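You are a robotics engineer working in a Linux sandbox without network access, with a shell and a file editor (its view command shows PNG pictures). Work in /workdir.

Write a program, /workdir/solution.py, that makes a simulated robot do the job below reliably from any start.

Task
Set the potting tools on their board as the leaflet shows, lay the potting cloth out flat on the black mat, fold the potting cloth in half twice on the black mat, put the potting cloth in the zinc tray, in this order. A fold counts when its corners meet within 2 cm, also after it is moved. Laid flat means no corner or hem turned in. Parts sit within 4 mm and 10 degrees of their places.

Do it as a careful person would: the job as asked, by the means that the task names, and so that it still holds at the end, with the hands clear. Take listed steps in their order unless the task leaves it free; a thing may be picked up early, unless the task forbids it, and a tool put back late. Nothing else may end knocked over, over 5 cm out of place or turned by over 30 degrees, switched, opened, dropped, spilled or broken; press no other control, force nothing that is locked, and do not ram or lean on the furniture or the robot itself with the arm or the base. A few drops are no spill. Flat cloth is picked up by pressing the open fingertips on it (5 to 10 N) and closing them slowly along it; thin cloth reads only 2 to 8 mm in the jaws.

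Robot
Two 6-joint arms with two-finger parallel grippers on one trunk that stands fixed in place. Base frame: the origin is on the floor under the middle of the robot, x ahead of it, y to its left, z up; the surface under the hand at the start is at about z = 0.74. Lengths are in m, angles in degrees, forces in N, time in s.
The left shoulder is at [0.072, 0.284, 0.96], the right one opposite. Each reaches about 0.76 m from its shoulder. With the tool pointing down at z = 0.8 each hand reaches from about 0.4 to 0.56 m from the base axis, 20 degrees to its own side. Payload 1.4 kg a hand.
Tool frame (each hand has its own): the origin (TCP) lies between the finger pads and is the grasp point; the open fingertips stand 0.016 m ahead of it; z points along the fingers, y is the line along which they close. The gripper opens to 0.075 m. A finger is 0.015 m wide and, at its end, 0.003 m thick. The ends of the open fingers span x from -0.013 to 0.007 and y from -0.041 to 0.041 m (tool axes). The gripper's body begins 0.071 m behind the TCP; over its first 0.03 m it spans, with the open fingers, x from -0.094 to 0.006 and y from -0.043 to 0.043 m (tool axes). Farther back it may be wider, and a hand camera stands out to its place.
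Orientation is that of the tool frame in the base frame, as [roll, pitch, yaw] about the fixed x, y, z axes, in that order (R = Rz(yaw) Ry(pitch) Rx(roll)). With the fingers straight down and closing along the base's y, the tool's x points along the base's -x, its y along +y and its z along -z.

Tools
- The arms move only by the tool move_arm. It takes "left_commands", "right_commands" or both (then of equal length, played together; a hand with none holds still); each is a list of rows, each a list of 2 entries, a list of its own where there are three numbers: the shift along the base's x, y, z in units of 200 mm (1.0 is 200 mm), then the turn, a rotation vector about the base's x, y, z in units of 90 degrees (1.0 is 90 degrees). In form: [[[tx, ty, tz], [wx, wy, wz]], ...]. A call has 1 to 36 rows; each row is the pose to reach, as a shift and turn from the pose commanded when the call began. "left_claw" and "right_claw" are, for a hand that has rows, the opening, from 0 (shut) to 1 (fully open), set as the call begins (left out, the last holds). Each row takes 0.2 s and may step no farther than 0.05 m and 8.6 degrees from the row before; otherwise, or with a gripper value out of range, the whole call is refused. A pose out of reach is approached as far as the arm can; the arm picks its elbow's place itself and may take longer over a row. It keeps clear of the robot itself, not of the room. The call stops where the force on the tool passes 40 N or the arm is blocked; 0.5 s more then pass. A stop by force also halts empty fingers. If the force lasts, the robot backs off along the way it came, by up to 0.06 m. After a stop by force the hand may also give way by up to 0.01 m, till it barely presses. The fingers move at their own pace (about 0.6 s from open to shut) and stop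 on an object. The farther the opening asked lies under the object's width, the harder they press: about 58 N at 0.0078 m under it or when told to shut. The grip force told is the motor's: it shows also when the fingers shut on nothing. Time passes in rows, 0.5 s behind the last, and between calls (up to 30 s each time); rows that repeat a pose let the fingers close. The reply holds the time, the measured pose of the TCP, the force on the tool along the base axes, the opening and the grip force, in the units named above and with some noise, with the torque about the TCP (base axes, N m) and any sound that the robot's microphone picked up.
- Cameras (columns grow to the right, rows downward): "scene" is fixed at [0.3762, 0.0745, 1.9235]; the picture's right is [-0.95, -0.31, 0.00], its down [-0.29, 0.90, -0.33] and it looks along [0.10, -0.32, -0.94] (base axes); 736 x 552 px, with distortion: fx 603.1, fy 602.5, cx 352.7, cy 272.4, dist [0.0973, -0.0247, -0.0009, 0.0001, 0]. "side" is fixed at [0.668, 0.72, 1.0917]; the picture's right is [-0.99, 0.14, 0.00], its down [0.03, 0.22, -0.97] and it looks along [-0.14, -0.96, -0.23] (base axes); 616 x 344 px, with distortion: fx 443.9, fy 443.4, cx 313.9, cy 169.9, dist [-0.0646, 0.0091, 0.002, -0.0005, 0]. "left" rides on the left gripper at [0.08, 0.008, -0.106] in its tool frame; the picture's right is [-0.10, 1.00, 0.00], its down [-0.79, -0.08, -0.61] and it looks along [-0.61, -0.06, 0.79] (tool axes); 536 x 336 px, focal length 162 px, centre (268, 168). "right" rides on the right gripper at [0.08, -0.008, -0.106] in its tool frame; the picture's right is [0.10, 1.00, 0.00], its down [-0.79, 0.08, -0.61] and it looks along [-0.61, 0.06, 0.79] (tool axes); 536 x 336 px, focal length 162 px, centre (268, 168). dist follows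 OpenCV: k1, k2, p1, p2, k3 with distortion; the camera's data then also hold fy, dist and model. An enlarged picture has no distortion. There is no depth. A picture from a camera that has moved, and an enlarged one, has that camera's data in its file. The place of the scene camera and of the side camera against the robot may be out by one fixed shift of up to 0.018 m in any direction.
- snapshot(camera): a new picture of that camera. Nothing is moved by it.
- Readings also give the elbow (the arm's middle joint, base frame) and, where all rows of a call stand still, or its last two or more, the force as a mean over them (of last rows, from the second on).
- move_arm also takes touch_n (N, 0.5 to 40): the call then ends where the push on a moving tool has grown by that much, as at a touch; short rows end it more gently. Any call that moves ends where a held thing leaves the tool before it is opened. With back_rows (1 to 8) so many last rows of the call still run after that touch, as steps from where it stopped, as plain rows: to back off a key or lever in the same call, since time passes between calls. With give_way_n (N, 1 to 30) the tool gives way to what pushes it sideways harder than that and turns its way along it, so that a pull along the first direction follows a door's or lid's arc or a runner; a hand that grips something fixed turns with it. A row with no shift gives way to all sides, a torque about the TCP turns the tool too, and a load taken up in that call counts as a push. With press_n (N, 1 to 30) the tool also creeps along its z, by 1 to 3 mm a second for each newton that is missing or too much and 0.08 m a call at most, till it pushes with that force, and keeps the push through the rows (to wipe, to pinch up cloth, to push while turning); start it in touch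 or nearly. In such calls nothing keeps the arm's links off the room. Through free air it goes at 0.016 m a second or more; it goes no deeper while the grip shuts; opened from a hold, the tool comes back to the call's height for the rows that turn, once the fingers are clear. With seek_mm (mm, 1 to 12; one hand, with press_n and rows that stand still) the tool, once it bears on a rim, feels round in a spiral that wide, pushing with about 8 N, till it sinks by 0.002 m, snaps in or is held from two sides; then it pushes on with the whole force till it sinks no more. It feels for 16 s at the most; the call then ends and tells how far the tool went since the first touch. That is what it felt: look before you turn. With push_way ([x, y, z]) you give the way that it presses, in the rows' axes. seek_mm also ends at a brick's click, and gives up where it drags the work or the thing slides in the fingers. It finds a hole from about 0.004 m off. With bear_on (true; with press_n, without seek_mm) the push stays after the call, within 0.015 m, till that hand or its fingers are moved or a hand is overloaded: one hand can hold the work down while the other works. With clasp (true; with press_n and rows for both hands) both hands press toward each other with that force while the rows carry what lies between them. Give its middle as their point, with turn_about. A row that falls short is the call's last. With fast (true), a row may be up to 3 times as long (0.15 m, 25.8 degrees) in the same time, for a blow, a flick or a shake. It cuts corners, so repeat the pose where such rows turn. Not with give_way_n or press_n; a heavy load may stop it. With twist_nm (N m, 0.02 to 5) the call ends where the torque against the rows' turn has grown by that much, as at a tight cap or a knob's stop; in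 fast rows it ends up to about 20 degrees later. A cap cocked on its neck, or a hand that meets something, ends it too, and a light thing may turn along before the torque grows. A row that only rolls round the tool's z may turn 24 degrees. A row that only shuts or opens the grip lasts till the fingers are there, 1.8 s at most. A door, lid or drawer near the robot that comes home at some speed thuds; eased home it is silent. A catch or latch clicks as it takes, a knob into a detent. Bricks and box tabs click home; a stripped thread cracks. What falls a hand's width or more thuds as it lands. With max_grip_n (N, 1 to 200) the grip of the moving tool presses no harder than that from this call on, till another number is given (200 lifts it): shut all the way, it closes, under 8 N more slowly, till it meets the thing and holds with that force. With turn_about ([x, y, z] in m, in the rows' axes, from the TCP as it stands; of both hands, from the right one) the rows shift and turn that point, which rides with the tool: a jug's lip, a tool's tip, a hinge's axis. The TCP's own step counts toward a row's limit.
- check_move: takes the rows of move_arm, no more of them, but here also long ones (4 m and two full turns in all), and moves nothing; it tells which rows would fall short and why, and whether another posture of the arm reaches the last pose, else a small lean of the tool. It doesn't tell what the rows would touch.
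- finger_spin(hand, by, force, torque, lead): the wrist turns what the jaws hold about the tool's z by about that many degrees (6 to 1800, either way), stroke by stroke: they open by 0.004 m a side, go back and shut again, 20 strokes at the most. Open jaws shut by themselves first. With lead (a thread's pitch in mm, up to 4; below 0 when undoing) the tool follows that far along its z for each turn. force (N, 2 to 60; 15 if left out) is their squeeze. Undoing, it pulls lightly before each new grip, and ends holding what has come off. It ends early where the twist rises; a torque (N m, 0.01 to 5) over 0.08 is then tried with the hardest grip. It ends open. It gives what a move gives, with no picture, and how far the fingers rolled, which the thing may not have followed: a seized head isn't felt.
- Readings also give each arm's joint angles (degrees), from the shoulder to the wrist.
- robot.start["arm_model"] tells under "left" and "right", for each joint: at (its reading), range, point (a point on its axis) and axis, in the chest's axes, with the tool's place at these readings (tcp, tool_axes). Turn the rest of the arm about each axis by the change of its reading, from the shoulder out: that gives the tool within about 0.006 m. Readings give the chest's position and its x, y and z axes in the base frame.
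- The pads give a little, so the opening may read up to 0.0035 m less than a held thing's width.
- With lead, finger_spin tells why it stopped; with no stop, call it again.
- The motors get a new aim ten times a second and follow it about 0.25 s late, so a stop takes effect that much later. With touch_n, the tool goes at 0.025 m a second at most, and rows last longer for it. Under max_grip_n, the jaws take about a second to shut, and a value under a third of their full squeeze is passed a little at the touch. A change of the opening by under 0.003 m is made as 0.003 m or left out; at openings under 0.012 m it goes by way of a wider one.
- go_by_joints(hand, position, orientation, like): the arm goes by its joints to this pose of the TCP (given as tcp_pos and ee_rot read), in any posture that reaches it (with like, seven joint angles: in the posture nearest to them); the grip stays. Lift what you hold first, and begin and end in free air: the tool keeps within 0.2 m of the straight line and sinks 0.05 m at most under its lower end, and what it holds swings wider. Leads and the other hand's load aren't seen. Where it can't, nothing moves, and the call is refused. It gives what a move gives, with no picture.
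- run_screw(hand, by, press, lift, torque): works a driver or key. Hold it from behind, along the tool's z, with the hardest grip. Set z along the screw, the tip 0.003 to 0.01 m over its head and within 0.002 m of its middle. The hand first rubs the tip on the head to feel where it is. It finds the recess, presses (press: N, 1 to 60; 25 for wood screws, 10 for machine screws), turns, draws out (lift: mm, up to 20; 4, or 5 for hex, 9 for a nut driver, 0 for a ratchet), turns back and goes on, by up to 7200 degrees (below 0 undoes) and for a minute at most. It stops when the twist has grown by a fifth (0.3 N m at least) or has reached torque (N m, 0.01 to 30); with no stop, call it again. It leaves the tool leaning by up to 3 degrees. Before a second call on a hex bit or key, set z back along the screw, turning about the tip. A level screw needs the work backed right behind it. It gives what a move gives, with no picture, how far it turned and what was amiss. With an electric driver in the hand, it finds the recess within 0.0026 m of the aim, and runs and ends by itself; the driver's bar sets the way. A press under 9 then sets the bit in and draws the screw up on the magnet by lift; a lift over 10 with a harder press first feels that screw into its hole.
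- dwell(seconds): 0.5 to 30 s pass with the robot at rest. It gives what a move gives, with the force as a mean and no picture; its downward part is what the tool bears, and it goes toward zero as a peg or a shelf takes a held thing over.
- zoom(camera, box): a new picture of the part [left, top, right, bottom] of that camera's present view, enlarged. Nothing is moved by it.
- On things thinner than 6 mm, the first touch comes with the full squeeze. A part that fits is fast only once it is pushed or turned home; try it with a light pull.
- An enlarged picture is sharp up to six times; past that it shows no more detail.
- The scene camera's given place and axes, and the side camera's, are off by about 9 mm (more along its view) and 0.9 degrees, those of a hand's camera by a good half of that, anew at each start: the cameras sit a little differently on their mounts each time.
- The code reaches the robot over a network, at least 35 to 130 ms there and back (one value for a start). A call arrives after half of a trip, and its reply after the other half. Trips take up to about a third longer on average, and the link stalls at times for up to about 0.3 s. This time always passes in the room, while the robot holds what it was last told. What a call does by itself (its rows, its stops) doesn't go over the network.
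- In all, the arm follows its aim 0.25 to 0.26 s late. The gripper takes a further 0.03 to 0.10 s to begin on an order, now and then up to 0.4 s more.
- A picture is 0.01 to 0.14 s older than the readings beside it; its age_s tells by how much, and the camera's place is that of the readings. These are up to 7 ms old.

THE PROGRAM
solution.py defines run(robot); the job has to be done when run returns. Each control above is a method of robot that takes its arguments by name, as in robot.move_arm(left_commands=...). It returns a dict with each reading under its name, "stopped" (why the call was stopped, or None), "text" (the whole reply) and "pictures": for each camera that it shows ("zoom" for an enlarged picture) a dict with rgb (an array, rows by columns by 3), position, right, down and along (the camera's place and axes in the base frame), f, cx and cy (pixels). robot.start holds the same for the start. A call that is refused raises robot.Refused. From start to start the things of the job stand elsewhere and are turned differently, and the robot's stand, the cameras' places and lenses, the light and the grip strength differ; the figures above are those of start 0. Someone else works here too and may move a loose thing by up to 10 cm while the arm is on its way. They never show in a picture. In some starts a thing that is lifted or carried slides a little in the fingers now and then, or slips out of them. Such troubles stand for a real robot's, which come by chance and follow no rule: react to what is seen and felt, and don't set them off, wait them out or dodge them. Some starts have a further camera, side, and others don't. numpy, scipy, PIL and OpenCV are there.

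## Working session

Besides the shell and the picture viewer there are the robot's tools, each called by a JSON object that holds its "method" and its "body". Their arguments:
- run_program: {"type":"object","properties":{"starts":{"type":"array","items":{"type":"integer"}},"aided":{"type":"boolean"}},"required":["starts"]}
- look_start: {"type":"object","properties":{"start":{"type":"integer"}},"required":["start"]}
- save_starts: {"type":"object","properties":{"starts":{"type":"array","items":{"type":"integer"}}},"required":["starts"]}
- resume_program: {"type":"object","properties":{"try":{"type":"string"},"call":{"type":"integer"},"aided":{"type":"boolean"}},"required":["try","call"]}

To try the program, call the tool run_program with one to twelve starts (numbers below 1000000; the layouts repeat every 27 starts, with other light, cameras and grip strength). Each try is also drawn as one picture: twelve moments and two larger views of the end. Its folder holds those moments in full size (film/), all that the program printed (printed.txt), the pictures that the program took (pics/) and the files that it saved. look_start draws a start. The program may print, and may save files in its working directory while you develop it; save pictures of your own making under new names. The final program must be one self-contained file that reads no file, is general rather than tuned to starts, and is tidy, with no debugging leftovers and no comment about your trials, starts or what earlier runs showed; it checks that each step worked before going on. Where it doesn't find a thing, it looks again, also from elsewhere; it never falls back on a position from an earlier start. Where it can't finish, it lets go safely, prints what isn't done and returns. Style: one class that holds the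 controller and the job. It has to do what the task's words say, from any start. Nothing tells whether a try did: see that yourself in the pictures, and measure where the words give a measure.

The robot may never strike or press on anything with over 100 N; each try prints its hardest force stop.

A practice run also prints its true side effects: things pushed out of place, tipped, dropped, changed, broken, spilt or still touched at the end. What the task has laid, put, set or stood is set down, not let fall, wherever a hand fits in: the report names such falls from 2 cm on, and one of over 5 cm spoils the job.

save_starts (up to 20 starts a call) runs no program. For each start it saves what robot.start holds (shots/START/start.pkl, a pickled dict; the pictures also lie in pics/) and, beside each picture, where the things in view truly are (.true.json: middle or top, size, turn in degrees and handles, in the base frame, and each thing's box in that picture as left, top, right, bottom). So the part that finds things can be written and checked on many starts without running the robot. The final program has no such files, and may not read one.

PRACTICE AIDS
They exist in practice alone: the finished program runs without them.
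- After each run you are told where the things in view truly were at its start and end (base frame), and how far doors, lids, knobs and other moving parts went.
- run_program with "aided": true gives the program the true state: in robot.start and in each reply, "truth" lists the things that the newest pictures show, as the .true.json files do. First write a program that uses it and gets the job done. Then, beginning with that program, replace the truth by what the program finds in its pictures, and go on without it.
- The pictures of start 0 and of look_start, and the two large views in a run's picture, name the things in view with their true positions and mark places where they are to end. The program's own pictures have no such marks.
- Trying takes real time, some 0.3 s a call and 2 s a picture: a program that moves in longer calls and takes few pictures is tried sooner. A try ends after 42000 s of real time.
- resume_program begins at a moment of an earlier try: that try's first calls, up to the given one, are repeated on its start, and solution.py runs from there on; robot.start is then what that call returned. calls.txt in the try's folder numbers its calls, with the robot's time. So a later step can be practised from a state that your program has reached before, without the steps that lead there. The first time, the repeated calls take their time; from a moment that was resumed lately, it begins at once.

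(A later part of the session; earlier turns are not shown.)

```bash
cd /workdir && sed -n 1,40p src/e_cloth_vision.py && cat t164.py t163.py t144.py | head -120; ls runs | tail -30
```

```text
# ---------------------------------------------------------------- seeing the cloth

CLOTH_SIDE = 0.376
STRIPE_PERIOD, STRIPE_WIDTH = 0.0463, 0.003
STRIPE_INSETS = np.arange(-0.006, 0.0101, 0.002)
PLAN_STEP, SPOT_STEP = 0.001, 0.006
PINCH_GAP, FOLD_GAP, STROKE_GAP, HEM_INSET = 0.045, 0.05, 0.02, 0.014
OPEN_INSET, RIDGE_INSET, RIDGE_GAP = 0.022, 0.082, 0.036
FLAT_FLAW = 0.007
# What a pinch is worth at so much from a corner. It leaves a lasting crease, which curls a corner that is too near.
CORNER_WORTH = ((0.03, 0.044, 0.052, 0.072, 0.085, 0.11), (-2.0, 0.0, 0.9, 1.0, 0.3, 0.0))
HALF_SIDE, RIDGE, EASY_REACH = CLOTH_SIDE / 2, 0.024, 0.52
TOW_HEIGHT, TOW_GAP, PINCH_FORCE, WIDE_GAP = 0.035, 0.03, 7, 0.06
LEAFLET_FOOT, TABLE_END = (0.252, 0.11), 0.645
# What the jaws read at the least on a ridge of one layer of cloth and of two; more than the last is a crumpled wad.
ONE_LAYER, TWO_LAYERS, WAD = 0.001, 0.00285, 0.009
# How the fingertips land outspread cloth: how far from their last place and how high they are, how far each hand pulls outward, and
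# how far the fingers are tilted ahead. Only when the cloth is taut does the hem in front of the hands come to lie forward.
LANDING = ((-0.09, 0.12, 0.02, 0.45), (-0.01, 0.07, 0.02, 0.45), (0.014, 0.05, 0.02, 0.45), (0.012, 0.03, 0.02, 0.45),
           (0.0, 0.005, 0.02, 0.45), (0.0, 0.005, 0.0, 0.45))
# How the fingertips lay down cloth that hangs from a crease: how far from their last place and how high they are, how far the fingers
# are tilted toward the trailing cloth, and how the crease slants. A long drag draws out a curled corner that would else land turned under.
# Four layers fan out as they hang; a slanted drag gathers them.
FIRST_FOLD = ((0.24, 0.202, 0, 0), (0.22, 0.182, 0, 0), (0.14, 0.152, 0, 0), (0.105, 0.131, 0, 0), (0.065, 0.096, 0, 0),
              (0.02, 0.037, 0.8, 0), (0.0, 0.0095, 0.8, 0))
DRAWN_FOLD = ((0.325, 0.202, 0, 0), (0.315, 0.182, 0, 0), (0.16, 0.148, 0, 0), (0.09, 0.118, 0, 0), (0.055, 0.085, 0.1, 0),
              (0.02, 0.037, 0.8, 0), (0.0, 0.0095, 0.8, 0))
SECOND_FOLD = ((0.325, 0.208, 0.95, 0.24), (0.32, 0.188, 0.95, 0.24), (0.12, 0.141, 0.95, 0.24), (0.07, 0.094, 0.95, 0.17),
               (0.02, 0.035, 0.73, 0), (0.0, 0.01, 0.73, 0))


def across(v):
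    """The level vector a quarter turn to the left."""
    v = np.asarray(v, float)
    return np.stack([-v[..., 1], v[..., 0]], -1)


def map_value(ground, layer, points):
import glob,re,numpy as np
num=lambda s:np.array(re.findall(r'-?\d+\.?\d*',s),float)
A=[];B=[]
for f in sorted(glob.glob('runs/0[789]*/dev.txt')):
    L=open(f).read().split('\n')
    for i,l in enumerate(L):
        if l.startswith('   fold: grip') and 'open' in l:
            way=np.radians(float(re.search(r'way (-?\d+)',l)[1]));w=np.array([np.cos(way),np.sin(way)]);S=L[i+1:i+18]
            S=S[:next((k for k,m in enumerate(S) if m.startswith(('   fold:','ROUND','STRIP'))),99)]
            sh={m.split()[1]:num(re.search(r'\[.*?\]',m)[0])@w for m in S if m.startswith('   shift')}
            hm=next((num(re.search(r'\[.*?\]',m)[0]) for m in S if 'hems moved' in m),None)
            if hm is None or len(sh)<2: continue
            o=re.search(r"open \['(\w+)",l)
            if o:
                o=o[1];c='left' if o=='right' else 'right';r=[m.split()[2] for m in S if m.startswith('   ridge')]
                p=next((num(m[m.index('[['):]).reshape(-1,3)[:,:2]@w for m in S if m.startswith('   pinch')),[0])
                F=next((m for m in S if 'laid' in m),'')
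                print(f[5:-8],'g',l.split()[2],'way %4d'%np.degrees(way),o[0],'shift open %5.1f closed %5.1f miss %4.1f asym %5.1f'%(sh[o],sh[c],p[-1],hm.mean()),hm.astype(int),' '.join(x[3:] for x in r),F[F.find('MAX'):][:6])
                A.append((sh[o],sh[c],p[-1],hm.mean()))
            else: B.append((sum(sh.values())/2,hm.mean()))
A=np.array(A);B=np.array(B);print(np.linalg.lstsq(A[:,:3],A[:,3],rcond=None)[0],A.std(0),np.polyfit(*B.T,1),B.std(0))
exec(open('t130.py').read().split('\nif __name__')[0])
def dev_rises(*a): pass
def dev_place(j,p): print('place',p.way,len(p.plans['left']))
j=ready(13,0)
C=j.best_square(rect(j.mat[:2,3],direction(heading(j.mat[:,0])),HALF_SIDE,HALF_SIDE));v=synth(j,C)
j.corner_rise=lambda c,k:.012*(k==0);j.hover_for=lambda g:0;j.cloth_shift=lambda *a:np.zeros(2);j.passable=lambda *a:True
print(j.aim_fold(v,j.first_folds(v)).cost)
# smoke test of the cloth stage on painted views
exec(open('t107.py').read().split("if __name__")[0]);VERB=True
import re
for n in set(re.findall(r'\b(dev_\w+)\(',''.join(open(f).read() for f in glob.glob('src/*.py')))): globals()[n]=lambda *a: None
def vl(f):
    d=pickle.load(open(f,'rb'));rgb=cv2.imdecode(d['rgb'],1);n=rgb.shape[0];unk=np.unpackbits(d['unk'])[:n*n].reshape(n,n)>0
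    V=cloth_view(d['origin'],d['tones'].astype(np.float32),unk);c=NS(rgb=rgb);develop(c,G);return np.clip(c.image,0,255).astype(np.uint8),V.mask,V
d='runs/088_start111';G=pickle.load(open(sorted(glob.glob(d+'/ck_*'))[0],'rb'))['gains']['scene']
j=laid_out(3);j.track_furniture=lambda c:None
def show(f,at=None):
    rgb,m,V=vl(f);paint(j,rgb,m,(0,0) if at is None else at-j.mat[:2,3]-(V.middle-V.origin-len(rgb)/2000))
show(sorted(glob.glob(d+'/v_*smooth*'))[-1]);w=j.fold_once();print('fold1',w)
show(sorted(glob.glob(d+'/v_*strip*'))[-1]);j.robot.width=.004;c=j.fold_again(np.array([0,-1.]));print('fold2',c)
P=sorted(glob.glob(d+'/v_*packet*'))[-1];show(P);j.robot.width=.005
def dev_laid(j): show(P,j.tray[:2,3])
print('stow',j.stow_cloth(c,.0115))
show(P);j.spreads=iter(range(3));print('redo',j.lay_flat())
show(P,j.tray[:2,3]);j.spreads=iter(range(3));print('redo tray',j.lay_flat())
show('runs/088_start108/v_013_smooth.pkl');j.spreads=iter(range(4));j.robot.width=.002;print('tucked',j.lay_flat())
089_start155
089_start157
089_start160
089_start162
089_start168
089_start170
090_start121
090_start124
090_start126
090_start127
090_start129
090_start131
090_start132
090_start134
090_start136
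090_start142
090_start145
090_start33
091_start145
091_start171
091_start173
091_start174
091_start176
091_start177
091_start179
091_start182
091_start184
091_start187
091_start191
091_start193
```

```bash
cd /workdir && grep -h "tow grip" runs/08[5-9]_*/dev.txt runs/09*/dev.txt | head -80; for s in 171 177; do grep -n -B3 -A6 "tow grip" runs/091_start$s/dev.txt | cut -c1-260 | head -60; done
```

```text
   tow grip 0.0032
   tow grip 0.0049
   tow grip 0.0019
   tow grip 0.0038 [-2.8 -0.  -1.9]
   tow grip 0.0251 [ 2.3 -3.2  1.4]
   tow grip 0.0043 [ 1.5  2.4 -1.7]
   tow grip 0.0182 [-2.6 -6.7 -0.8]
   tow grip 0.0046 [-2.1 -1.3 -2.6]
   tow grip 0.0042 [ 0.3  0.9 -0.2]
   tow grip 0.0046 [0.8 0.5 0.1]
   tow grip 0.0028 [1.1 2.1 1.2]
   tow grip 0.0048 [-1.   2.5 -4.2]
   tow grip 0.0028 [-0.2  0.3 -0.4]
   tow grip 0.0039 [ 0.  -1.4 -0.8]
   tow grip 0.0041 [ 1.  -1.1  0.1]
   tow grip 0.0027 [1.7 0.3 0.9]
   tow grip 0.0035 [ 0.4 -0.6  0.4]
   tow grip 0.0046 [-0.3  0.1  0.3]
   tow grip 0.0045 [ 0.5 -1.6 -1.4]
   tow grip 0.002 [8.1 4.6 1.5]
   tow grip 0.002 [9.7 5.5 0.6]
   tow grip 0.0214 [-4.5 -6.6 -2.6]
   tow grip 0.0262 [-2.7 -4.1 -1.5]
   tow grip 0.0035 [-6.6 -3.2 -0.2]
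   tow grip 0.0048 [-0.3 -3.5  1.7]
   tow grip 0.0036 [-0.2  0.2  1.2]
   tow grip 0.0044 [0.4 3.6 0.6]
   tow grip 0.0032 [1.1 1.  3.5]
   tow grip 0.0042 [-0.   0.4  0.3]
   tow grip 0.0032 [0.5 0.7 0.7]
   tow grip 0.0044 [ 0.9 -0.3 -1.1]
   tow grip 0.0027 [-1.3  0.1  0.3]
   tow grip 0.0046 [ 5.5  3.1 -2.3]
   tow grip 0.0046 [-0.1  1.1  1. ]
   tow grip 0.0036 [1.4 0.5 1.5]
   tow grip 0.004 [ 1.5  4.4 -1.7]
   tow grip 0.004 [-0.7  0.8 -0.6]
   tow grip 0.005 [ 2.3  4.4 -1.8]
   tow grip 0.0044 [-7.5  8.2  1.4]
   tow grip 0.0044 [-6.6  2.1 -1.5]
   tow grip 0.0028 [-1.8  0.1 -1. ]
   tow grip 0.0 [-11.8 -11.9  -0.1]
   tow grip 0.0034 [-2.9 -0.6 -2.1]
   tow grip 0.0045 [-0.7 -0.2 -2.1]
   tow grip 0.0037 [0.7 0.8 2. ]
   tow grip 0.0 [2.4 8.8 1.4]
   tow grip 0.0032 [-1.4 -2.  -1.1]
   tow grip 0.0045 [ -7.4 -13.9  -6.5]
   tow grip 0.0042 [ 0.7 -0.  -0.3]
   tow grip 0.0048 [-2.7 -2.  -3.5]
   tow grip 0.0 [-13.8 -16.3   0.1]
   tow grip 0.0017 [ -5.5 -12.6   6.4]
   tow grip 0.0 [-14.1 -16.   -0.3]
   tow grip 0.005 [2.2 0.7 5.2]
   tow grip 0.0034 [-0.2 -1.6  0.3]
   tow grip 0.0048 [ 0.9  0.9 -1.8]
   tow grip 0.0043 [ 3.5  1.7 -1.7]
   tow grip 0.0035 [-0.1 -0.8  1.8]
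   tow grip 0.0 [-16.  -14.6   1.2]
   tow grip 0.0038 [3.7 1.  3.7]
   tow grip 0.0 [-15.4 -13.3   1.4]
   tow grip 0.0021 [-5.7 -4.9  1.7]
   tow grip 0.0 [-13.7 -14.5   1.2]
   tow grip 0.0021 [-3.6 -6.   2.4]
   tow grip 0.0049 [3.5 6.  1.5]
   tow grip 0.0034 [-0.9 -0.2 -1.6]
   tow grip 0.0006 [-19.8 -25.8 -10.1]
   tow grip 0.004 [-3.  -0.8 -3. ]
   tow grip 0.0 [-16.  -22.6  -9.8]
   tow grip 0.0037 [-1.3 -0.5 -1.1]
   tow grip 0.0 [-12.8 -21.   -9.7]
   tow grip 0.0032 [-2.4  1.  -0.9]
   tow grip 0.0039 [-3.1 -0.8 -1.4]
   tow grip 0.0036 [-2.9 -1.7 -2.1]
   tow grip 0.0046 [ 1.3 -0.6 -1.1]
   tow grip 0.0046 [ 5.2  2.8 -2.2]
   tow grip 0.0042 [1.4 0.  0.5]
   tow grip 0.0036 [0.9 0.2 0.5]
   tow grip 0.005 [ 2.8  3.  -1.9]
303-   tow 1.6786966387470588 ('right', 0.017499999999999998) size [0.191 0.193 0.191 0.2  ]
304-   shift right [7.6 2.6] 0.95 known 0.74
305-   [stop] 943 stopped in row 1 (right hand): the force on the tool passed its limit 
306:   tow grip 0.0035 [-0.1 -0.8  1.8]
307-     LAYERS s [5, -2, 0, 2] out [-4, 3, 0, -10] z [6, 7, 2, 1] MAX 14 ADJ 10
308-   [stop] 955 stopped in row 2 (right hand): the force on the tool passed its limit 
309:   tow grip 0.0 [-16.  -14.6   1.2]
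310-     LAYERS s [5, -2, 0, 2] out [-4, 3, 0, -10] z [6, 7, 2, 1] MAX 14 ADJ 10
311-   board share 0.86 [ 0.1 -0. ]
312-   tray moved [0. 0.]
313-PACKET 032_packet share 0.266 [191, 193, 191, 200] swing 8 slip 4 LAYERS s [5, -2, 0, 2] out [-4, 3, 0, -10] z [6, 7, 2, 1] MAX 14 ADJ 10
314-   tow 1.684250775477314 ('right', 0.017499999999999998) size [0.191 0.193 0.191 0.2  ]
315-   shift right [7.6 3.4] 0.92 known 0.74
316-   [stop] 976 stopped in row 1 (right hand): the force on the tool passed its limit 
317:   tow grip 0.0038 [3.7 1.  3.7]
318-     LAYERS s [5, -2, 0, 2] out [-3, 3, 0, -10] z [6, 7, 2, 1] MAX 14 ADJ 10
319-   [stop] 990 stopped in row 2 (right hand): the force on the tool passed its limit 
320:   tow grip 0.0 [-15.4 -13.3   1.4]
321-     LAYERS s [5, -2, 0, 2] out [-4, 3, 0, -10] z [6, 7, 2, 1] MAX 14 ADJ 10
322-   board share 0.88 [-0.1  0. ]
323-   tray moved [0. 0.]
324-PACKET 034_packet share 0.266 [191, 193, 191, 201] swing 8 slip 4 LAYERS s [5, -2, 0, 2] out [-4, 3, 0, -10] z [6, 7, 2, 1] MAX 14 ADJ 10
325-   tow 1.6726305683549691 ('right', 0.017499999999999998) size [0.191 0.193 0.191 0.201]
326-   shift right [7.4 2.9] 0.92 known 0.72
327-   [stop] 1007 stopped in row 2 (right hand): the force on the tool passed its limit 
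328:   tow grip 0.0021 [-5.7 -4.9  1.7]
329-     LAYERS s [5, -2, 0, 2] out [-3, 4, 0, -9] z [6, 7, 2, 1] MAX 14 ADJ 10
330-   [stop] 1018 stopped in row 2 (right hand): the force on the tool passed its limit 
331:   tow grip 0.0 [-13.7 -14.5   1.2]
332-     LAYERS s [5, -2, 0, 2] out [-3, 4, 0, -9] z [6, 7, 2, 1] MAX 14 ADJ 10
333-   board share 0.88 [0.1 0. ]
334-PACKET 036_packet share 0.267 [190, 194, 191, 201] swing 8 slip 4 LAYERS s [5, -2, 0, 2] out [-3, 4, 0, -9] z [6, 7, 2, 1] MAX 14 ADJ 10
335-   tow 1.5656233063565141 ('right', 0.017499999999999998) size [0.19  0.194 0.191 0.201]
336-   shift right [6.6 2.6] 0.93 known 0.71
337-   [stop] 1036 stopped in row 2 (right hand): the force on the tool passed its limit 
338:   tow grip 0.0021 [-3.6 -6.   2.4]
339-     LAYERS s [4, -3, 0, 1] out [-3, 3, 0, -8] z [6, 7, 2, 1] MAX 14 ADJ 10
340-   [stop] 1046 stopped in row 4 (right hand): the force on the tool passed its limit 
341:   tow grip 0.0049 [3.5 6.  1.5]
342-     LAYERS s [4, -3, 0, 1] out [-3, 3, 0, -8] z [6, 7, 2, 1] MAX 14 ADJ 10
343-   laid LAYERS s [3, -4, 0, 3] out [-5, 2, 0, -5] z [8, 8, 4, 3] MAX 11 ADJ 9
344-   board share 0.87 [-0.1 -0.1]
345-   tray moved [-2.5  0. ]
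346-TRAYED 038_tray share 0.259 margin 5 slip 3 LAYERS s [3, -4, 0, 3] out [-5, 2, 0, -5] z [8, 8, 4, 3] MAX 11 ADJ 9 t 1666 n 1058
347-   stroke right [ 6. 15.  0.] 19 [[-1, 0, -1], [2, 4, -1], [4, 11, -1]]
314-PACKET 028_packet share 0.258 [188, 186, 193, 196] swing 1 slip 6 LAYERS s [9, 1, 0, 6] out [-5, 1, 0, -12] z [7, 5, 3, 1] MAX 14 ADJ 14
315-   tow 1.5419147502347317 ('right', 0.017499999999999998) size [0.188 0.186 0.193 0.196]
316-   shift right [5.9 3.4] 0.98 known 0.79
317:   tow grip 0.0034 [-0.9 -0.2 -1.6]
318-     LAYERS s [9, 1, 0, 6] out [-5, 1, 0, -12] z [7, 5, 3, 1] MAX 14 ADJ 14
319-   [stop] 941 stopped in row 1 (right hand): the force on the tool passed its limit 
320-   [stop] 945 stopped in row 2 (right hand): the force on the tool passed its limit 
321:   tow grip 0.0006 [-19.8 -25.8 -10.1]
322-     LAYERS s [9, 1, 0, 6] out [-6, 1, 0, -12] z [7, 5, 3, 1] MAX 14 ADJ 14
323-   board share 0.98 [-0. -0.]
324-PACKET 030_packet share 0.260 [189, 187, 192, 198] swing 1 slip 7 LAYERS s [9, 1, 0, 6] out [-6, 1, 0, -12] z [7, 5, 3, 1] MAX 14 ADJ 14
325-   tow 1.5490345541416441 ('right', 0.017499999999999998) size [0.189 0.187 0.192 0.198]
326-   shift right [4.4 3.4] 0.99 known 0.80
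327:   tow grip 0.004 [-3.  -0.8 -3. ]
328-     LAYERS s [10, 1, 0, 6] out [-6, 0, 0, -12] z [7, 5, 3, 1] MAX 14 ADJ 14
329-   [stop] 971 stopped in row 2 (right hand): the force on the tool passed its limit 
330:   tow grip 0.0 [-16.  -22.6  -9.8]
331-     LAYERS s [10, 1, 0, 6] out [-7, 0, 0, -12] z [8, 5, 3, 1] MAX 14 ADJ 14
332-   board share 0.98 [ 0. -0.]
333-   tray moved [0. 0.]
334-PACKET 032_packet share 0.262 [189, 188, 191, 199] swing 1 slip 8 LAYERS s [10, 1, 0, 6] out [-7, 0, 0, -12] z [7, 5, 3, 1] MAX 14 ADJ 14
335-   tow 1.5932953590931356 ('right', 0.017499999999999998) size [0.189 0.188 0.191 0.199]
336-   shift right [3.6 3.4] 0.99 known 0.81
337:   tow grip 0.0037 [-1.3 -0.5 -1.1]
338-     LAYERS s [10, 1, 0, 6] out [-7, 0, 0, -13] z [7, 5, 3, 1] MAX 15 ADJ 15
339-   [stop] 995 stopped in row 2 (right hand): the force on the tool passed its limit 
340:   tow grip 0.0 [-12.8 -21.   -9.7]
341-     LAYERS s [10, 1, 0, 6] out [-8, 0, 0, -12] z [8, 5, 3, 1] MAX 14 ADJ 14
342-   board share 0.98 [-0.  0.]
343-PACKET 034_packet share 0.263 [190, 189, 191, 200] swing 1 slip 8 LAYERS s [9, 0, 0, 5] out [-8, 0, 0, -12] z [8, 5, 3, 1] MAX 14 ADJ 13
344-   tow 1.4997273444232664 ('right', 0.017499999999999998) size [0.19  0.189 0.191 0.2  ]
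345-   shift right [3.1 3.6] 0.99 known 0.76
346:   tow grip 0.0032 [-2.4  1.  -0.9]
347-     LAYERS s [9, 0, 0, 5] out [-8, 0, 0, -12] z [8, 5, 3, 1] MAX 14 ADJ 13
348:   tow grip 0.0039 [-3.1 -0.8 -1.4]
349-     LAYERS s [9, 0, 0, 5] out [-8, 0, 0, -12] z [8, 5, 3, 1] MAX 14 ADJ 13
350-   laid LAYERS s [8, 0, 0, 7] out [-9, -1, 0, -9] z [9, 5, 4, 3] MAX 13 ADJ 12
351-   board share 0.97 [0. 0.]
352-TRAYED 036_tray share 0.258 margin 22 slip 7 LAYERS s [6, 0, 0, 5] out [-10, -1, 0, -10] z [9, 5, 3, 3] MAX 13 ADJ 12 t 1624 n 1030
353-   stroke right [ 0. 10.  0.] -10 [[0, 0, -2], [1, -2, -1], [1, 4, -1]]
354-   board share 0.98 [-0.  -0.1]
```

```bash
cd /workdir && cp -r src tmp/src_c35a && cat src/h_plan.py
```

```text
    # ------------------------------------------------------------ keeping clear

    def solids(self, skip=()):
        found = {"platform": [solid(pose(p=PLATFORM[0]), PLATFORM[1])]}
        found["table"] = [solid(pose(p=[0, 0, TABLE_Z - 0.1]), (3, 3, 0.1))]
        found.update(self.furniture(), **self.item_solids(), heap=self.heap)
        return [s for name, parts in found.items() if name not in skip for s in parts]

    def furniture(self):
        F = self.table_frame()
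        rim = [solid(self.tray @ pose(p=[*(TRAY_HALF * side), 0]), (*np.where(side, 0.002, TRAY_HALF), TRAY_RIM))
               for side in ((1, 0), (-1, 0), (0, 1), (0, -1))]
        return {"board": [solid(shifted(self.board, -UP * 0.02), (*BOARD_HALF, 0.02))], "tray": rim,
                "leaflet": [solid(F @ pose(turn([0, 0.55, 0]), [0.38, 0.335, 0.1]), (0.06, 0.25, 0.17))],
                "wall": [solid(F @ pose(p=[0.97, 0, 0]), (0.5, 3, 3))]}

    def item_solids(self):
        return {item.name: [solid(self.poses[item.name] @ s.T, s.half, s.radius) for s in item.solids] for item in KIT if item.name in self.poses}

    def clearance(self, hand, T, q, gap, skip=(), load=None):
        """Least distance of an arm, at true tool poses T with angles q, from the things round it and the other arm."""
        balls = hand_balls(gap) if load is None else np.vstack([hand_balls(gap), load])
        centres, solids = placed(T, balls[:, :3]), self.solids(skip)
        links, link_radii = arm_balls(hand, q)
        least = np.minimum(least_distance(solids, centres, balls[:, 3]), least_distance(solids, links, link_radii))
        if OTHER[hand] not in skip:
            other = OTHER[hand]
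            theirs = hand_balls(self.gap(other))[::3]
            others, other_radii = arm_balls(other, self.motor_angles(other))
            others = np.vstack([others, apply(self.where(other), theirs[:, :3]), SHOULDER[other], SHOULDER[other] - 0.06 * UP])
            other_radii = np.r_[other_radii, theirs[:, 3] + 0.01, 0.06, 0.06]
            mine, radii = np.concatenate([centres[:, ::3], links], 1), np.r_[balls[::3, 3] + 0.01, link_radii]
            for centre, radius in zip(others, other_radii):
                least = np.minimum(least, (np.linalg.norm(mine - centre, axis=2) - radii).min(1) - radius)
        foot = solid(pose(p=SHOULDER[hand] - 0.05 * UP), (0, 0, 0.1), 0.055)
        return np.minimum(least, least_distance([foot], centres, balls[:, 3]))

    def pose_quality(self, hand, T, gap, skip=(), load=None):
        """Joint slack and clearance for true tool poses; poses out of reach get no clearance."""
        q, slack = self.angles_for(hand, T)
        room, ok = np.full(len(T), -1.0), slack > 0.02
        if ok.any():
            room[ok] = self.clearance(hand, T[ok], q[ok], gap, skip, load)
        return slack, room

    def way_to(self, hand, goal, gap=0.0, load=None, skip=()):
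        """Joint path to these motor angles, by way of a raised posture where the direct way is not clear."""
        start, width = self.motor_angles(hand), max(gap, self.gap(hand))

        def room(route):
            q = np.concatenate([np.linspace(a, b, int(np.abs(b - a).max() / 0.04) + 2) for a, b in zip(route, route[1:])])
            T = np.array([true_pose(hand, self.errors[hand], x, 0.0) for x in q])
            clear = self.clearance(hand, T, q, width, skip, load)
            from_start, to_goal = (np.linalg.norm(T[:, :3, 3] - T[i, :3, 3], axis=1) for i in (0, -1))
            wanted = np.minimum(0.03, np.minimum(clear[0] - 0.004 + 0.1 * from_start, clear[-1] - 0.004 + 0.1 * to_goal))
            return (clear - wanted).min()

        def raised(q, by):
            return np.clip(q - by * np.array([0, 1.0, 0.2, -0.8, 0, 0]), JOINT_LOW + 0.05, JOINT_HIGH - 0.05)

        def folded(q):
            return np.r_[q[0], PARKED[1:4] - [0.25, 0, 0.25], PARKED[4], q[5]]

        routes = [[start, goal]] + [[start, raised((start + goal) / 2, by), goal] for by in (0.2, 0.45)]
        routes += [[start, raised(start, by), raised(goal, by), goal] for by in (0.2, 0.45)]
        routes += [[start, raised(start, 0.25), folded(start), folded(goal), raised(goal, 0.25), goal]]
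        route = next((r for r in routes if room(r) >= 0), None) or max(routes, key=room)
        return [q for a, b in zip(route, route[1:]) for q in self.swing(hand, b, a)]

    def travel(self, hand, T, gap=None, load=None, skip=(), **options):
        """Takes an arm clear of everything to a tool pose, setting its opening on the way."""
        path = self.way_to(hand, self.angles_for(hand, T)[0], gap or 0.0, load, skip)
        return self.play({hand: path}, None if gap is None else {hand: gap}, free=True, **options)

    def park(self, hands=HANDS):
        """Folds arms out to their sides, clear of the table and of the scene camera's view."""
        for group in [hands] + 2 * [[h] for h in hands]:
            paths = {h: (self.swing if self.tray is None else self.way_to)(h, self.parking[h]) for h in group if not self.parked(h)}
            if paths:
                self.play(paths, free=True)

    def parked(self, hand):
        return np.abs(self.motor_angles(hand) - self.parking[hand]).max() < 0.1

    def choose_parking(self):
        """Lets each arm park as far back as it takes to leave board and tray in the scene camera's sight."""
        eye = self.scene_pose[:3, 3]
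        rays = np.vstack([apply(T, box_grid((0, 0), half, 0.025)) for T, half in ((self.board, BOARD_HALF), (self.tray, TRAY_HALF))]) - eye
        for hand in HANDS:
            centres, radii = arm_balls(hand, PARKINGS)
            passing = np.linalg.norm(np.cross(centres[..., None, :] - eye, rays), axis=-1) / np.linalg.norm(rays, axis=1)
            self.parking[hand] = PARKINGS[((passing < radii[:, None] + 0.01).any(1).sum(1) + 3 * np.arange(len(PARKINGS))).argmin()]

    def arms_apart(self, poses, gap=0.01):
        """Least distance between the two arms at these tool poses (n x 4 x 4 for each)."""
        balls, sets = hand_balls(gap)[::2], []
        for h in HANDS:
            links, radii = arm_balls(h, self.angles_for(h, poses[h])[0])
            sets.append(np.concatenate([placed(poses[h], balls[:, :3]), links], 1))
        radii, (a, b) = np.r_[balls[:, 3] + 0.004, radii], sets
        squares = (a ** 2).sum(2)[:, :, None] + (b ** 2).sum(2)[:, None] - 2 * a @ b.transpose(0, 2, 1)
        return (np.sqrt(np.maximum(squares, 0)) - radii[:, None] - radii).min((1, 2))

    def tip(self, hand):
        return apply(self.where(hand), FINGERTIP)

    def plan_carry(self, hand, points, start, wishes, hinge=None, others=None):
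        """Tool poses, near the wished axes, that lead the fingertips from a start pose through points; and their cost.

        A hinge is the tool axis that lies along a held crease; others are the other hand's poses at the same times."""
        last, turns = self.angles_for(hand, start)[0][None], NEAR_TURNS if hinge is None else hinge_turns(hinge)
        totals, layers = np.zeros(1), []
        for i, (p, wish) in enumerate(zip(points, wishes)):
            if hinge is None:
                T = tip_poses(np.concatenate([wish @ turns, turn([0, 0, heading(p - SHOULDER[hand])]) @ STANCES]), p)
                cost = 0.7 * (2 - T[:, :3, 1] @ wish[:, 1] - T[:, :3, 2] @ wish[:, 2])
            else:
                T = tip_poses(wish @ turns, p)
                cost = 6 * (1 - T[:, :3, :3] @ hinge @ (wish @ hinge)) + (6 if i == len(points) - 1 else 2.5 if i > len(points) - 7 else 0.5) * (1 - T[:, :3, 2] @ wish[:, 2])
            q, slack = self.angles_for(hand, T)
            cost += 3 * np.maximum(0.2 - slack, 0)
            best = np.argsort(cost + 100 * (slack < 0.04))[:min(250, (slack >= 0.04).sum())]
            if not len(best):
                return None, math.inf
            T, q = T[best], q[best]
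            room = self.clearance(hand, T, q, 0.01, skip=("table", OTHER[hand]))
            room = np.minimum(room, lowest(T, 0.01, 0.005) - MAT_Z + 0.018)
            cost = cost[best] + 60 * np.maximum(0.028 - room, 0) + 50 * (room < 0.008)
            if others is not None:
                cost += crowding(self.arms_apart({hand: T, OTHER[hand]: others[i][None]})) / 2
            steps = totals + 3 * (((q[:, None] - last) * [1, 1, 1, 1, 1, 0.6]) ** 2).sum(2)
            layers.append((T, steps.argmin(1)))
            totals, last = steps.min(1) + cost, q
        k, poses = totals.argmin(), []
        for T, back in layers[::-1]:
            poses.insert(0, T[k])
            k = back[k]
        return poses, float(totals.min())

    def follow(self, plans, step=0.03, **options):
        """Leads one or both hands through their poses in step with each other."""
        last, paths = {h: self.where(h) for h in plans}, {h: [] for h in plans}
        for goals in zip(*plans.values()):
            goals = dict(zip(plans, goals))
            count = max(len(self.line(h, goals[h], step, last[h])) for h in plans)
            for h in plans:
                between = [blend(last[h], goals[h], (i + 1) / count) for i in range(count)]
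                tips = np.linspace(apply(last[h], FINGERTIP), apply(goals[h], FINGERTIP), count + 1)[1:]
                paths[h] += list(self.angles_for(h, tip_poses(np.array(between)[:, :3, :3], tips))[0])
            last = goals
        return self.play(paths, **{"free": True, **options})

    def plan_routes(self, starts, routes, axes=None, creased=False):
        """Plans the fingertips' polylines from start poses; axes are the wished tool axes at their corners."""
        plans, costs, tasks = {}, {}, {}
        points, at = waypoints([[apply(starts[h], FINGERTIP), *routes[h]] for h in routes], 0.06)
        for h, p in zip(routes, points):
            marks = [pose(R) for R in [starts[h][:3, :3], *(axes[h] if axes else [starts[h][:3, :3]] * len(routes[h]))]]
            wishes = [blend(marks[math.ceil(s) - 1], marks[math.ceil(s)], s - math.ceil(s) + 1)[:3, :3] for s in at]
            tasks[h] = (h, p, starts[h], wishes, unit(np.cross(starts[h][:3, 1], UP)) @ starts[h][:3, :3] if creased else None)
            plans[h], costs[h] = self.plan_carry(*tasks[h])
            if costs[h] >= 50:
                return plans, costs[h]
        if len(plans) == 2 and crowding(self.arms_apart({h: np.array(plans[h]) for h in HANDS})).any():
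            for h in (*HANDS, HANDS[0]):
                plans[h], costs[h] = self.plan_carry(*tasks[h], plans[OTHER[h]])
        return plans, sum(costs.values())

    def carry(self, routes, axes=None, step=0.03, **options):
        """Leads the fingertips of one or both hands along polylines; returns False if there is no clear way."""
        plans, cost = self.plan_routes({h: self.where(h) for h in routes}, routes, axes)
        if cost < 50:
            self.follow(plans, step, **options)
        return cost < 50

    def passable(self, plans):
        """Whether the robot itself finds the hands' way through these poses clear of its body and of its other arm."""
        rows = {}
        for h, poses in plans.items():
            origin = tool_pose(h, self.aim[h])
            goals = [tool_pose(h, q) for q in self.angles_for(h, np.array(poses))[0]]
            rows[h + "_commands"] = [(pose_change(origin, T) / ROW_UNITS[:, None]).tolist() for T in goals[:36]]
        try:
            return shortfall(self.robot.check_move(**rows)) < 0.004
        except self.robot.Refused:
            return True
```

```bash
cd /workdir && cat > tmp/e1.py <<'EOF'
from ed import *
q='src/q_fold.py';p='src/p_cloth.py'
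sub(q,'''    def aim_fold(self, view, places):''','''    def shift_under(self, hand, view, T):
        """Takes a hand over a pinching pose; gives how far the cloth lies there from where a view showed it, or None."""
        self.follow({hand: [shifted(T, 0.06 * UP)]}, still=2)
        return self.cloth_shift(hand, view, apply(T, FINGERTIP)[:2])

    def aim_fold(self, view, places):''')
sub(q,'''                shifts = {h: self.cloth_shift(h, view, apply(T, FINGERTIP)[:2]) for h, T in grip.poses.items()}
''','''                inner, shifts = ({h: self.shift_under(h, view, T) for h, T in poses.items()} for poses in (grip.inner, grip.poses))
''')
sub(q,'''                grip.inner = {h: shifted(T, lift_to(sum(shifts.values()) / 2, 0.0)) for h, T in grip.inner.items()}
''','''                shifts.update({h: shift for h, shift in inner.items() if shift is not None and norm(shift - shifts[h]) < 0.007})
                grip.inner = {h: shifted(T, lift_to(shifts[h], 0.0)) for h, T in grip.inner.items()}
''')
sub(q,'''+ 1.5 * facing[0] ** 2 + 5 * np.maximum(reach - 0.46, 0))''','''+ 1.5 * facing[0] ** 2 + 4 * max(facing[0] + 0.05, 0) + 5 * np.maximum(reach - 0.46, 0))''')
between(q,'''        for depth in (0.0, 0.005):
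            goal''','''    def tow(self''','''        for least in (0.004, 0.0035, TWO_LAYERS):
            before = shifted(T, -run * inward)
            self.work_jaws([hand], TOW_GAP)
            if any(self.follow({hand: [station]}, step) or self.settle(hand, station, 0.002, 2) > 0.012
                   for station, step in ((shifted(before, 0.025 * UP), 0.02), (before, 0.012), (T, 0.005))):
                log('   tow stuck')  # DEV
                T = shifted(T, 0.003 * UP)
                continue
            self.work_jaws([hand], 0, 2, max_grip_n=25)
            if self.gap(hand) > WAD:
                self.settle(hand, shifted(T, 0.003 * UP), 0.001, 2)
                self.work_jaws([hand], 0, 2, max_grip_n=25)
            log('   tow grip', self.gap(hand), np.round((self.tip(hand) - apply(T, FINGERTIP)) * 1e3, 1)); dev_scoop(self, hand)  # DEV
            if self.gap(hand) > least:
                break
            T = shifted(T, 0.005 * inward - (0.002 if self.gap(hand) < TWO_LAYERS else 0.0005) * UP)

''')
EOF
cat ed.py; grep -n "^   fold: grip" runs/09*/dev.txt | grep open | cut -c1-200 | head -60; cat exp/clib.py | grep -n "def dev_place" -A8
```

```text
def sub(f,a,b,n=1):
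    s=open('/workdir/'+f).read();assert s.count(a)>=1 and (n==0 or s.count(a)==n),(f,s.count(a),a[:60]);open('/workdir/'+f,'w').write(s.replace(a,b))
def between(f,a,b,new):
    s=open('/workdir/'+f).read();i=s.index(a);k=len(s) if b is None else s.index(b,i);open('/workdir/'+f,'w').write(s[:i]+new+s[k:])
runs/090_start121/dev.txt:345:   fold: grip 89 mid [ 0.451 -0.003] way 0 [0.  0.1 7.6] tilt [7, 7, 8] [7, 7, 8] open {} {}
runs/090_start121/dev.txt:372:   fold: grip 127 mid [0.367 0.011] way -142 [0.4 0.3 8.2] tilt [31, 31, 11] [54, 54, 37] open ['left'] {'03': [-5, -29, -4], '12': [-4, -9, -10]}
runs/090_start124/dev.txt:416:   fold: grip 90 mid [ 0.412 -0.06 ] way -179 [0.  0.2 7.2] tilt [29, 22, 23] [29, 22, 23] open {} {}
runs/090_start124/dev.txt:444:   fold: grip 47 mid [0.412 0.024] way -42 [ 0.4  1.  12.9] tilt [9, 1, -3] [46, 46, 41] open ['left'] {'03': [-2, -2, -3], '12': [-1, -3, -1]}
runs/090_start126/dev.txt:253:   fold: grip 88 mid [0.392 0.149] way 178 [0.  1.  7.2] tilt [22, 14, 15] [29, 22, 30] open {} {}
runs/090_start126/dev.txt:281:   fold: grip 73 mid [0.35  0.107] way 163 [ 0.4 -0.2  6.9] tilt [61, 46, 26] [46, 31, 11] open ['left'] {'01': [3, -3, 2], '23': [-1, 2, -1]}
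runs/090_start127/dev.txt:327:   fold: grip 94 mid [0.454 0.039] way 4 [0.  0.4 8.6] tilt [7, 7, 8] [7, 0, 0] open {} {}
runs/090_start127/dev.txt:361:   fold: grip 120 mid [ 0.412 -0.017] way -149 [0.9 0.9 6.8] tilt [46, 46, 26] [46, 46, 26] open ['left'] {'01': [1, 2, -1], '23': [-7, -4, 13]}
runs/090_start129/dev.txt:392:   fold: grip 93 mid [0.459 0.173] way 3 [0.2 2.4 9.7] tilt [7, 7, 8] [0, -7, -5] open {} {}
runs/090_start129/dev.txt:424:   fold: grip 101 mid [0.361 0.103] way -168 [ 0.5  0.4 10.4] tilt [46, 30, 10] [46, 43, 30] open ['left'] {'01': [21, -19, -3], '23': [2, -4, 16]}
runs/090_start131/dev.txt:286:   fold: grip 90 mid [0.429 0.091] way -179 [0.  0.  7.2] tilt [29, 22, 23] [29, 22, 23] open {} {}
runs/090_start131/dev.txt:315:   fold: grip 64 mid [0.373 0.147] way 154 [ 0.4 -0.   6.4] tilt [61, 54, 34] [46, 39, 13] open ['left'] {'01': [1, -1, 2], '23': [-25, -6, -4]}
runs/090_start131/dev.txt:359:   fold: grip 91 mid [0.429 0.091] way -178 [0.  0.1 7.2] tilt [29, 22, 23] [29, 22, 23] open {} {}
runs/090_start131/dev.txt:386:   fold: grip 70 mid [0.359 0.063] way 160 [ 0.4 -0.1  6.9] tilt [61, 54, 34] [46, 39, 13] open ['left'] {'01': [-1, 0, -2], '23': [-3, 4, 0]}
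runs/090_start132/dev.txt:247:   fold: grip 92 mid [0.401 0.135] way -177 [0.  0.1 7.6] tilt [29, 22, 23] [29, 22, 30] open {} {}
runs/090_start132/dev.txt:274:   fold: grip 77 mid [0.359 0.107] way 167 [ 0.4 -0.2  6.9] tilt [61, 46, 26] [46, 31, 11] open ['left'] {'01': [4, -3, 1], '23': [-2, -1, -2]}
runs/090_start134/dev.txt:243:   fold: grip 87 mid [ 0.436 -0.017] way 177 [0.3 0.5 7.1] tilt [29, 22, 23] [22, 14, 15] open {} {}
runs/090_start134/dev.txt:281:   fold: grip 57 mid [0.45  0.025] way 147 [0.4 0.8 7.8] tilt [61, 54, 34] [46, 46, 34] open ['left'] {'03': [-2, 2, 2], '12': [-4, 6, 3]}
runs/090_start136/dev.txt:284:   fold: grip 89 mid [0.461 0.057] way 0 [0.1 0.6 8.5] tilt [7, 7, 6] [7, 0, 0] open {} {}
runs/090_start136/dev.txt:311:   fold: grip 117 mid [0.349 0.001] way -152 [0.3 0.3 8.2] tilt [39, 31, 11] [54, 54, 41] open ['left'] {'01': [-5, -1, 3], '23': [3, -3, -5]}
runs/090_start142/dev.txt:400:   fold: grip 89 mid [0.453 0.142] way 179 [0.  0.  7.7] tilt [29, 22, 23] [37, 22, 30] open {} {}
runs/090_start142/dev.txt:428:   fold: grip 56 mid [0.411 0.156] way 146 [0.4 0.2 5.7] tilt [61, 61, 41] [46, 46, 20] open ['left'] {'03': [4, 0, 5], '12': [3, 0, 3]}
runs/090_start33/dev.txt:351:   fold: grip 52 mid [0.385 0.29 ] way -37 [0.2 0.6 7.2] tilt [0, 0, 8] [22, 14, 38] open {} {}
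runs/090_start33/dev.txt:382:   fold: grip 87 mid [0.357 0.234] way 177 [0.5 1.7 7.5] tilt [46, 39, 19] [46, 39, 19] open ['left'] {'01': [-1, 4, 1], '23': [1, -11, 0]}
runs/091_start145/dev.txt:252:   fold: grip 92 mid [0.404 0.19 ] way -177 [0.  0.1 7.5] tilt [22, 14, 15] [29, 22, 23] open {} {}
runs/091_start145/dev.txt:279:   fold: grip 76 mid [0.362 0.134] way 166 [ 0.4 -0.2  6.5] tilt [54, 46, 26] [39, 39, 19] open ['left'] {'01': [0, 4, 0], '23': [-1, 3, -2]}
runs/091_start171/dev.txt:251:   fold: grip 92 mid [0.387 0.122] way -177 [0.2 0.8 8.3] tilt [22, 14, 15] [29, 22, 23] open {} {}
runs/091_start171/dev.txt:284:   fold: grip 75 mid [0.401 0.094] way 165 [0.4 0.  6.1] tilt [61, 54, 34] [46, 46, 26] open ['left'] {'01': [4, 1, 1], '23': [-1, -3, -1]}
runs/091_start174/dev.txt:299:   fold: grip 89 mid [0.474 0.083] way 0 [0.  1.  9.7] tilt [7, 7, 8] [7, 0, 0] open {} {}
runs/091_start174/dev.txt:330:   fold: grip 117 mid [0.446 0.027] way 27 [ 0.3  1.4 15.2] tilt [24, 31, 27] [1, -5, -10] open ['left'] {'03': [-4, -29, 0], '12': [-1, -5, 0]}
runs/091_start174/dev.txt:511:   fold: grip 91 mid [0.46  0.083] way 1 [0.  0.9 9.7] tilt [7, 7, 8] [7, 0, 0] open {} {}
runs/091_start174/dev.txt:538:   fold: grip 120 mid [0.418 0.111] way -149 [0.3 0.9 8.9] tilt [39, 39, 33] [61, 54, 36] open ['left'] {'01': [-3, -3, 2], '23': [29, -5, 0]}
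runs/091_start176/dev.txt:338:   fold: grip 89 mid [ 0.449 -0.063] way 179 [0.  0.1 7.3] tilt [29, 22, 23] [29, 22, 23] open {} {}
runs/091_start176/dev.txt:374:   fold: grip 66 mid [ 0.407 -0.035] way 156 [0.4 0.6 7.2] tilt [61, 54, 32] [46, 39, 19] open ['left'] {'01': [3, -2, 2], '23': [-2, 2, -1]}
runs/091_start176/dev.txt:512:   fold: grip 92 mid [ 0.491 -0.077] way 2 [ 0.   1.4 10.9] tilt [7, 0, 0] [7, 0, 0] open {} {}
runs/091_start176/dev.txt:554:   fold: grip 100 mid [ 0.407 -0.021] way -169 [0.4 0.1 5.3] tilt [46, 46, 34] [46, 46, 29] open ['left'] {'01': [-1, -4, -5], '23': [1, 1, 4]}
runs/091_start177/dev.txt:256:   fold: grip 90 mid [0.385 0.135] way -179 [0.  0.5 8.7] tilt [22, 14, 15] [29, 22, 23] open {} {}
runs/091_start177/dev.txt:290:   fold: grip 80 mid [0.385 0.065] way 170 [ 0.4 -0.2  6.2] tilt [61, 54, 34] [46, 39, 25] open ['left'] {'01': [-3, 3, 4], '23': [0, -3, -3]}
runs/091_start179/dev.txt:293:   fold: grip 94 mid [ 0.402 -0.059] way -175 [0.  0.7 8.6] tilt [29, 22, 23] [22, 14, 15] open {} {}
runs/091_start179/dev.txt:335:   fold: grip 65 mid [0.402 0.039] way 155 [0.4 0.4 6.9] tilt [61, 54, 40] [46, 39, 19] open ['left'] {'01': [-1, -3, -4], '23': [3, -1, 8]}
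runs/091_start179/dev.txt:523:   fold: grip 89 mid [ 0.388 -0.045] way 179 [0.  0.1 8.3] tilt [29, 22, 23] [22, 14, 15] open {} {}
runs/091_start179/dev.txt:553:   fold: grip 57 mid [0.402 0.025] way 147 [0.4 0.6 7.7] tilt [61, 54, 40] [46, 39, 13] open ['left'] {'01': [-7, 3, 14], '23': [3, 0, -3]}
runs/091_start182/dev.txt:295:   fold: grip 90 mid [ 0.376 -0.063] way -179 [0.  0.2 8.9] tilt [29, 22, 23] [22, 14, 15] open {} {}
runs/091_start182/dev.txt:324:   fold: grip 65 mid [0.362 0.035] way 155 [0.4 0.2 7.5] tilt [61, 54, 34] [46, 39, 5] open ['left'] {'03': [1, -1, 2], '12': [0, 3, 2]}
runs/091_start184/dev.txt:410:   fold: grip 92 mid [0.389 0.038] way -177 [0.  0.1 8.5] tilt [22, 14, 15] [22, 14, 15] open {} {}
runs/091_start184/dev.txt:447:   fold: grip 77 mid [0.389 0.094] way 167 [0.4 0.1 6.4] tilt [61, 54, 34] [46, 39, 25] open ['left'] {'01': [2, 4, 2], '23': [2, 1, -1]}
runs/091_start187/dev.txt:276:   fold: grip 93 mid [0.377 0.232] way -176 [0.1 0.3 7.2] tilt [22, 22, 23] [29, 22, 23] open {} {}
runs/091_start187/dev.txt:304:   fold: grip 85 mid [0.363 0.134] way 175 [0.4 0.2 7. ] tilt [46, 39, 25] [46, 39, 19] open ['left'] {'03': [3, 2, -1], '12': [4, -4, -1]}
runs/091_start191/dev.txt:359:   fold: grip 87 mid [0.382 0.139] way 177 [0.  0.1 7.2] tilt [22, 14, 15] [29, 22, 23] open {} {}
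runs/091_start191/dev.txt:391:   fold: grip 73 mid [0.368 0.111] way 163 [ 0.4 -0.1  6.7] tilt [61, 46, 26] [46, 31, 11] open ['left'] {'01': [3, 0, 1], '23': [-2, -1, -2]}
runs/091_start193/dev.txt:290:   fold: grip 87 mid [0.458 0.08 ] way 177 [0.2 1.7 9.6] tilt [29, 22, 23] [29, 22, 23] open {} {}
runs/091_start193/dev.txt:338:   fold: grip 82 mid [0.458 0.024] way 172 [0.4 0.9 7. ] tilt [61, 61, 41] [46, 46, 34] open ['left'] {'03': [0, -1, -2], '12': [-1, 2, -3]}
```

```bash
cd /workdir && ls runs/091_start179 | head -80; cat vv.py
```

```text
calls.txt
ck_1429.pkl
ck_1466.pkl
ck_1534.pkl
ck_1574.pkl
ck_592.pkl
ck_760.pkl
ck_794.pkl
ck_891.pkl
ck_937.pkl
dev.txt
f_000.png
f_001.png
f_002.png
f_003.png
film
film.png
p_000_area.pkl
pics
printed.txt
solution.py
v_000_round.pkl
v_001_round.pkl
v_002_smooth.pkl
v_003_smooth.pkl
v_004_round.pkl
v_005_smooth.pkl
v_006_smooth.pkl
v_007_smooth.pkl
v_008_near.pkl
v_009_near.pkl
v_010_near.pkl
v_011_near.pkl
v_012_near.pkl
v_013_near.pkl
v_014_fold1.pkl
v_015_strip.pkl
v_016_strip.pkl
v_017_strip.pkl
v_018_strip.pkl
v_019_strip.pkl
v_020_strip.pkl
v_021_strip.pkl
v_022_strip.pkl
v_023_near.pkl
v_024_near.pkl
v_025_fold2.pkl
v_026_packet.pkl
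v_027_packet.pkl
v_028_packet.pkl
v_029_round.pkl
v_030_round.pkl
v_031_round.pkl
v_032_round.pkl
v_033_round.pkl
v_034_round.pkl
v_035_smooth.pkl
v_036_smooth.pkl
v_037_smooth.pkl
v_038_smooth.pkl
v_039_smooth.pkl
v_040_round.pkl
v_041_round.pkl
v_042_smooth.pkl
v_043_smooth.pkl
v_044_smooth.pkl
v_045_smooth.pkl
v_046_smooth.pkl
v_047_smooth.pkl
v_048_smooth.pkl
v_049_near.pkl
v_050_near.pkl
v_051_near.pkl
v_052_near.pkl
v_053_near.pkl
v_054_near.pkl
v_055_fold1.pkl
v_056_strip.pkl
v_057_strip.pkl
v_058_strip.pkl
# montage of new-format v_ files: vv.py cols size files...
exec(open('dev.py').read())
import sys,pickle
from PIL import Image
def vload(f):
    d=pickle.load(open(f,'rb'));rgb=cv2.imdecode(d['rgb'],1);n=rgb.shape[0]
    unk=np.unpackbits(d['unk'])[:n*n].reshape(n,n)>0
    V=cloth_view(d['origin'],d['tones'].astype(np.float32),unk,d['origin']+n*PLAN_STEP/2)
    if V is None: V=NS(origin=d['origin'],share=0)
    V.rgb=rgb;V.d=d;V.tones=d['tones'].astype(np.float32);V.off=d['mat'][:2,3]-np.array(d['tmat']['top'][:2]) if d['tmat'] else np.zeros(2)
    V.C=np.array(d['truth']['own_corners']) if d['truth'] else None
    return V
if __name__=='__main__':
    cols,size=int(sys.argv[1]),int(sys.argv[2]);fs=sys.argv[3:];W=Image.new('RGB',(cols*size,-(-len(fs)//cols)*size))
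    for i,f in enumerate(fs):
        V=vload(f);im=np.clip(V.rgb*(200/np.percentile(V.rgb,98)),0,255).astype(np.uint8)[::-1];k=size/im.shape[0];im=cv2.resize(im,(size,size),interpolation=cv2.INTER_AREA if k<1 else cv2.INTER_CUBIC)
        if V.C is not None:
            for n,p in enumerate(V.C):
                q=(p[:2]+V.off-V.origin)/PLAN_STEP*k;q=(int(q[0]),int(size-q[1]));cv2.circle(im,q,2,[(255,0,0),(0,255,0),(0,160,255),(255,0,255)][n],-1)
        for p in V.d.get('marks',[]):
            q=(p[:2]-V.origin)/PLAN_STEP*k;cv2.circle(im,(int(q[0]),int(size-q[1])),6,(255,255,255),1)
        cv2.putText(im,f.split('/')[-2][4:]+' '+f.split('/')[-1][2:-4],(4,14),0,.45,(255,255,0));W.paste(Image.fromarray(im),(i%cols*size,i//cols*size))
    W.save('tmp/m.png')
```

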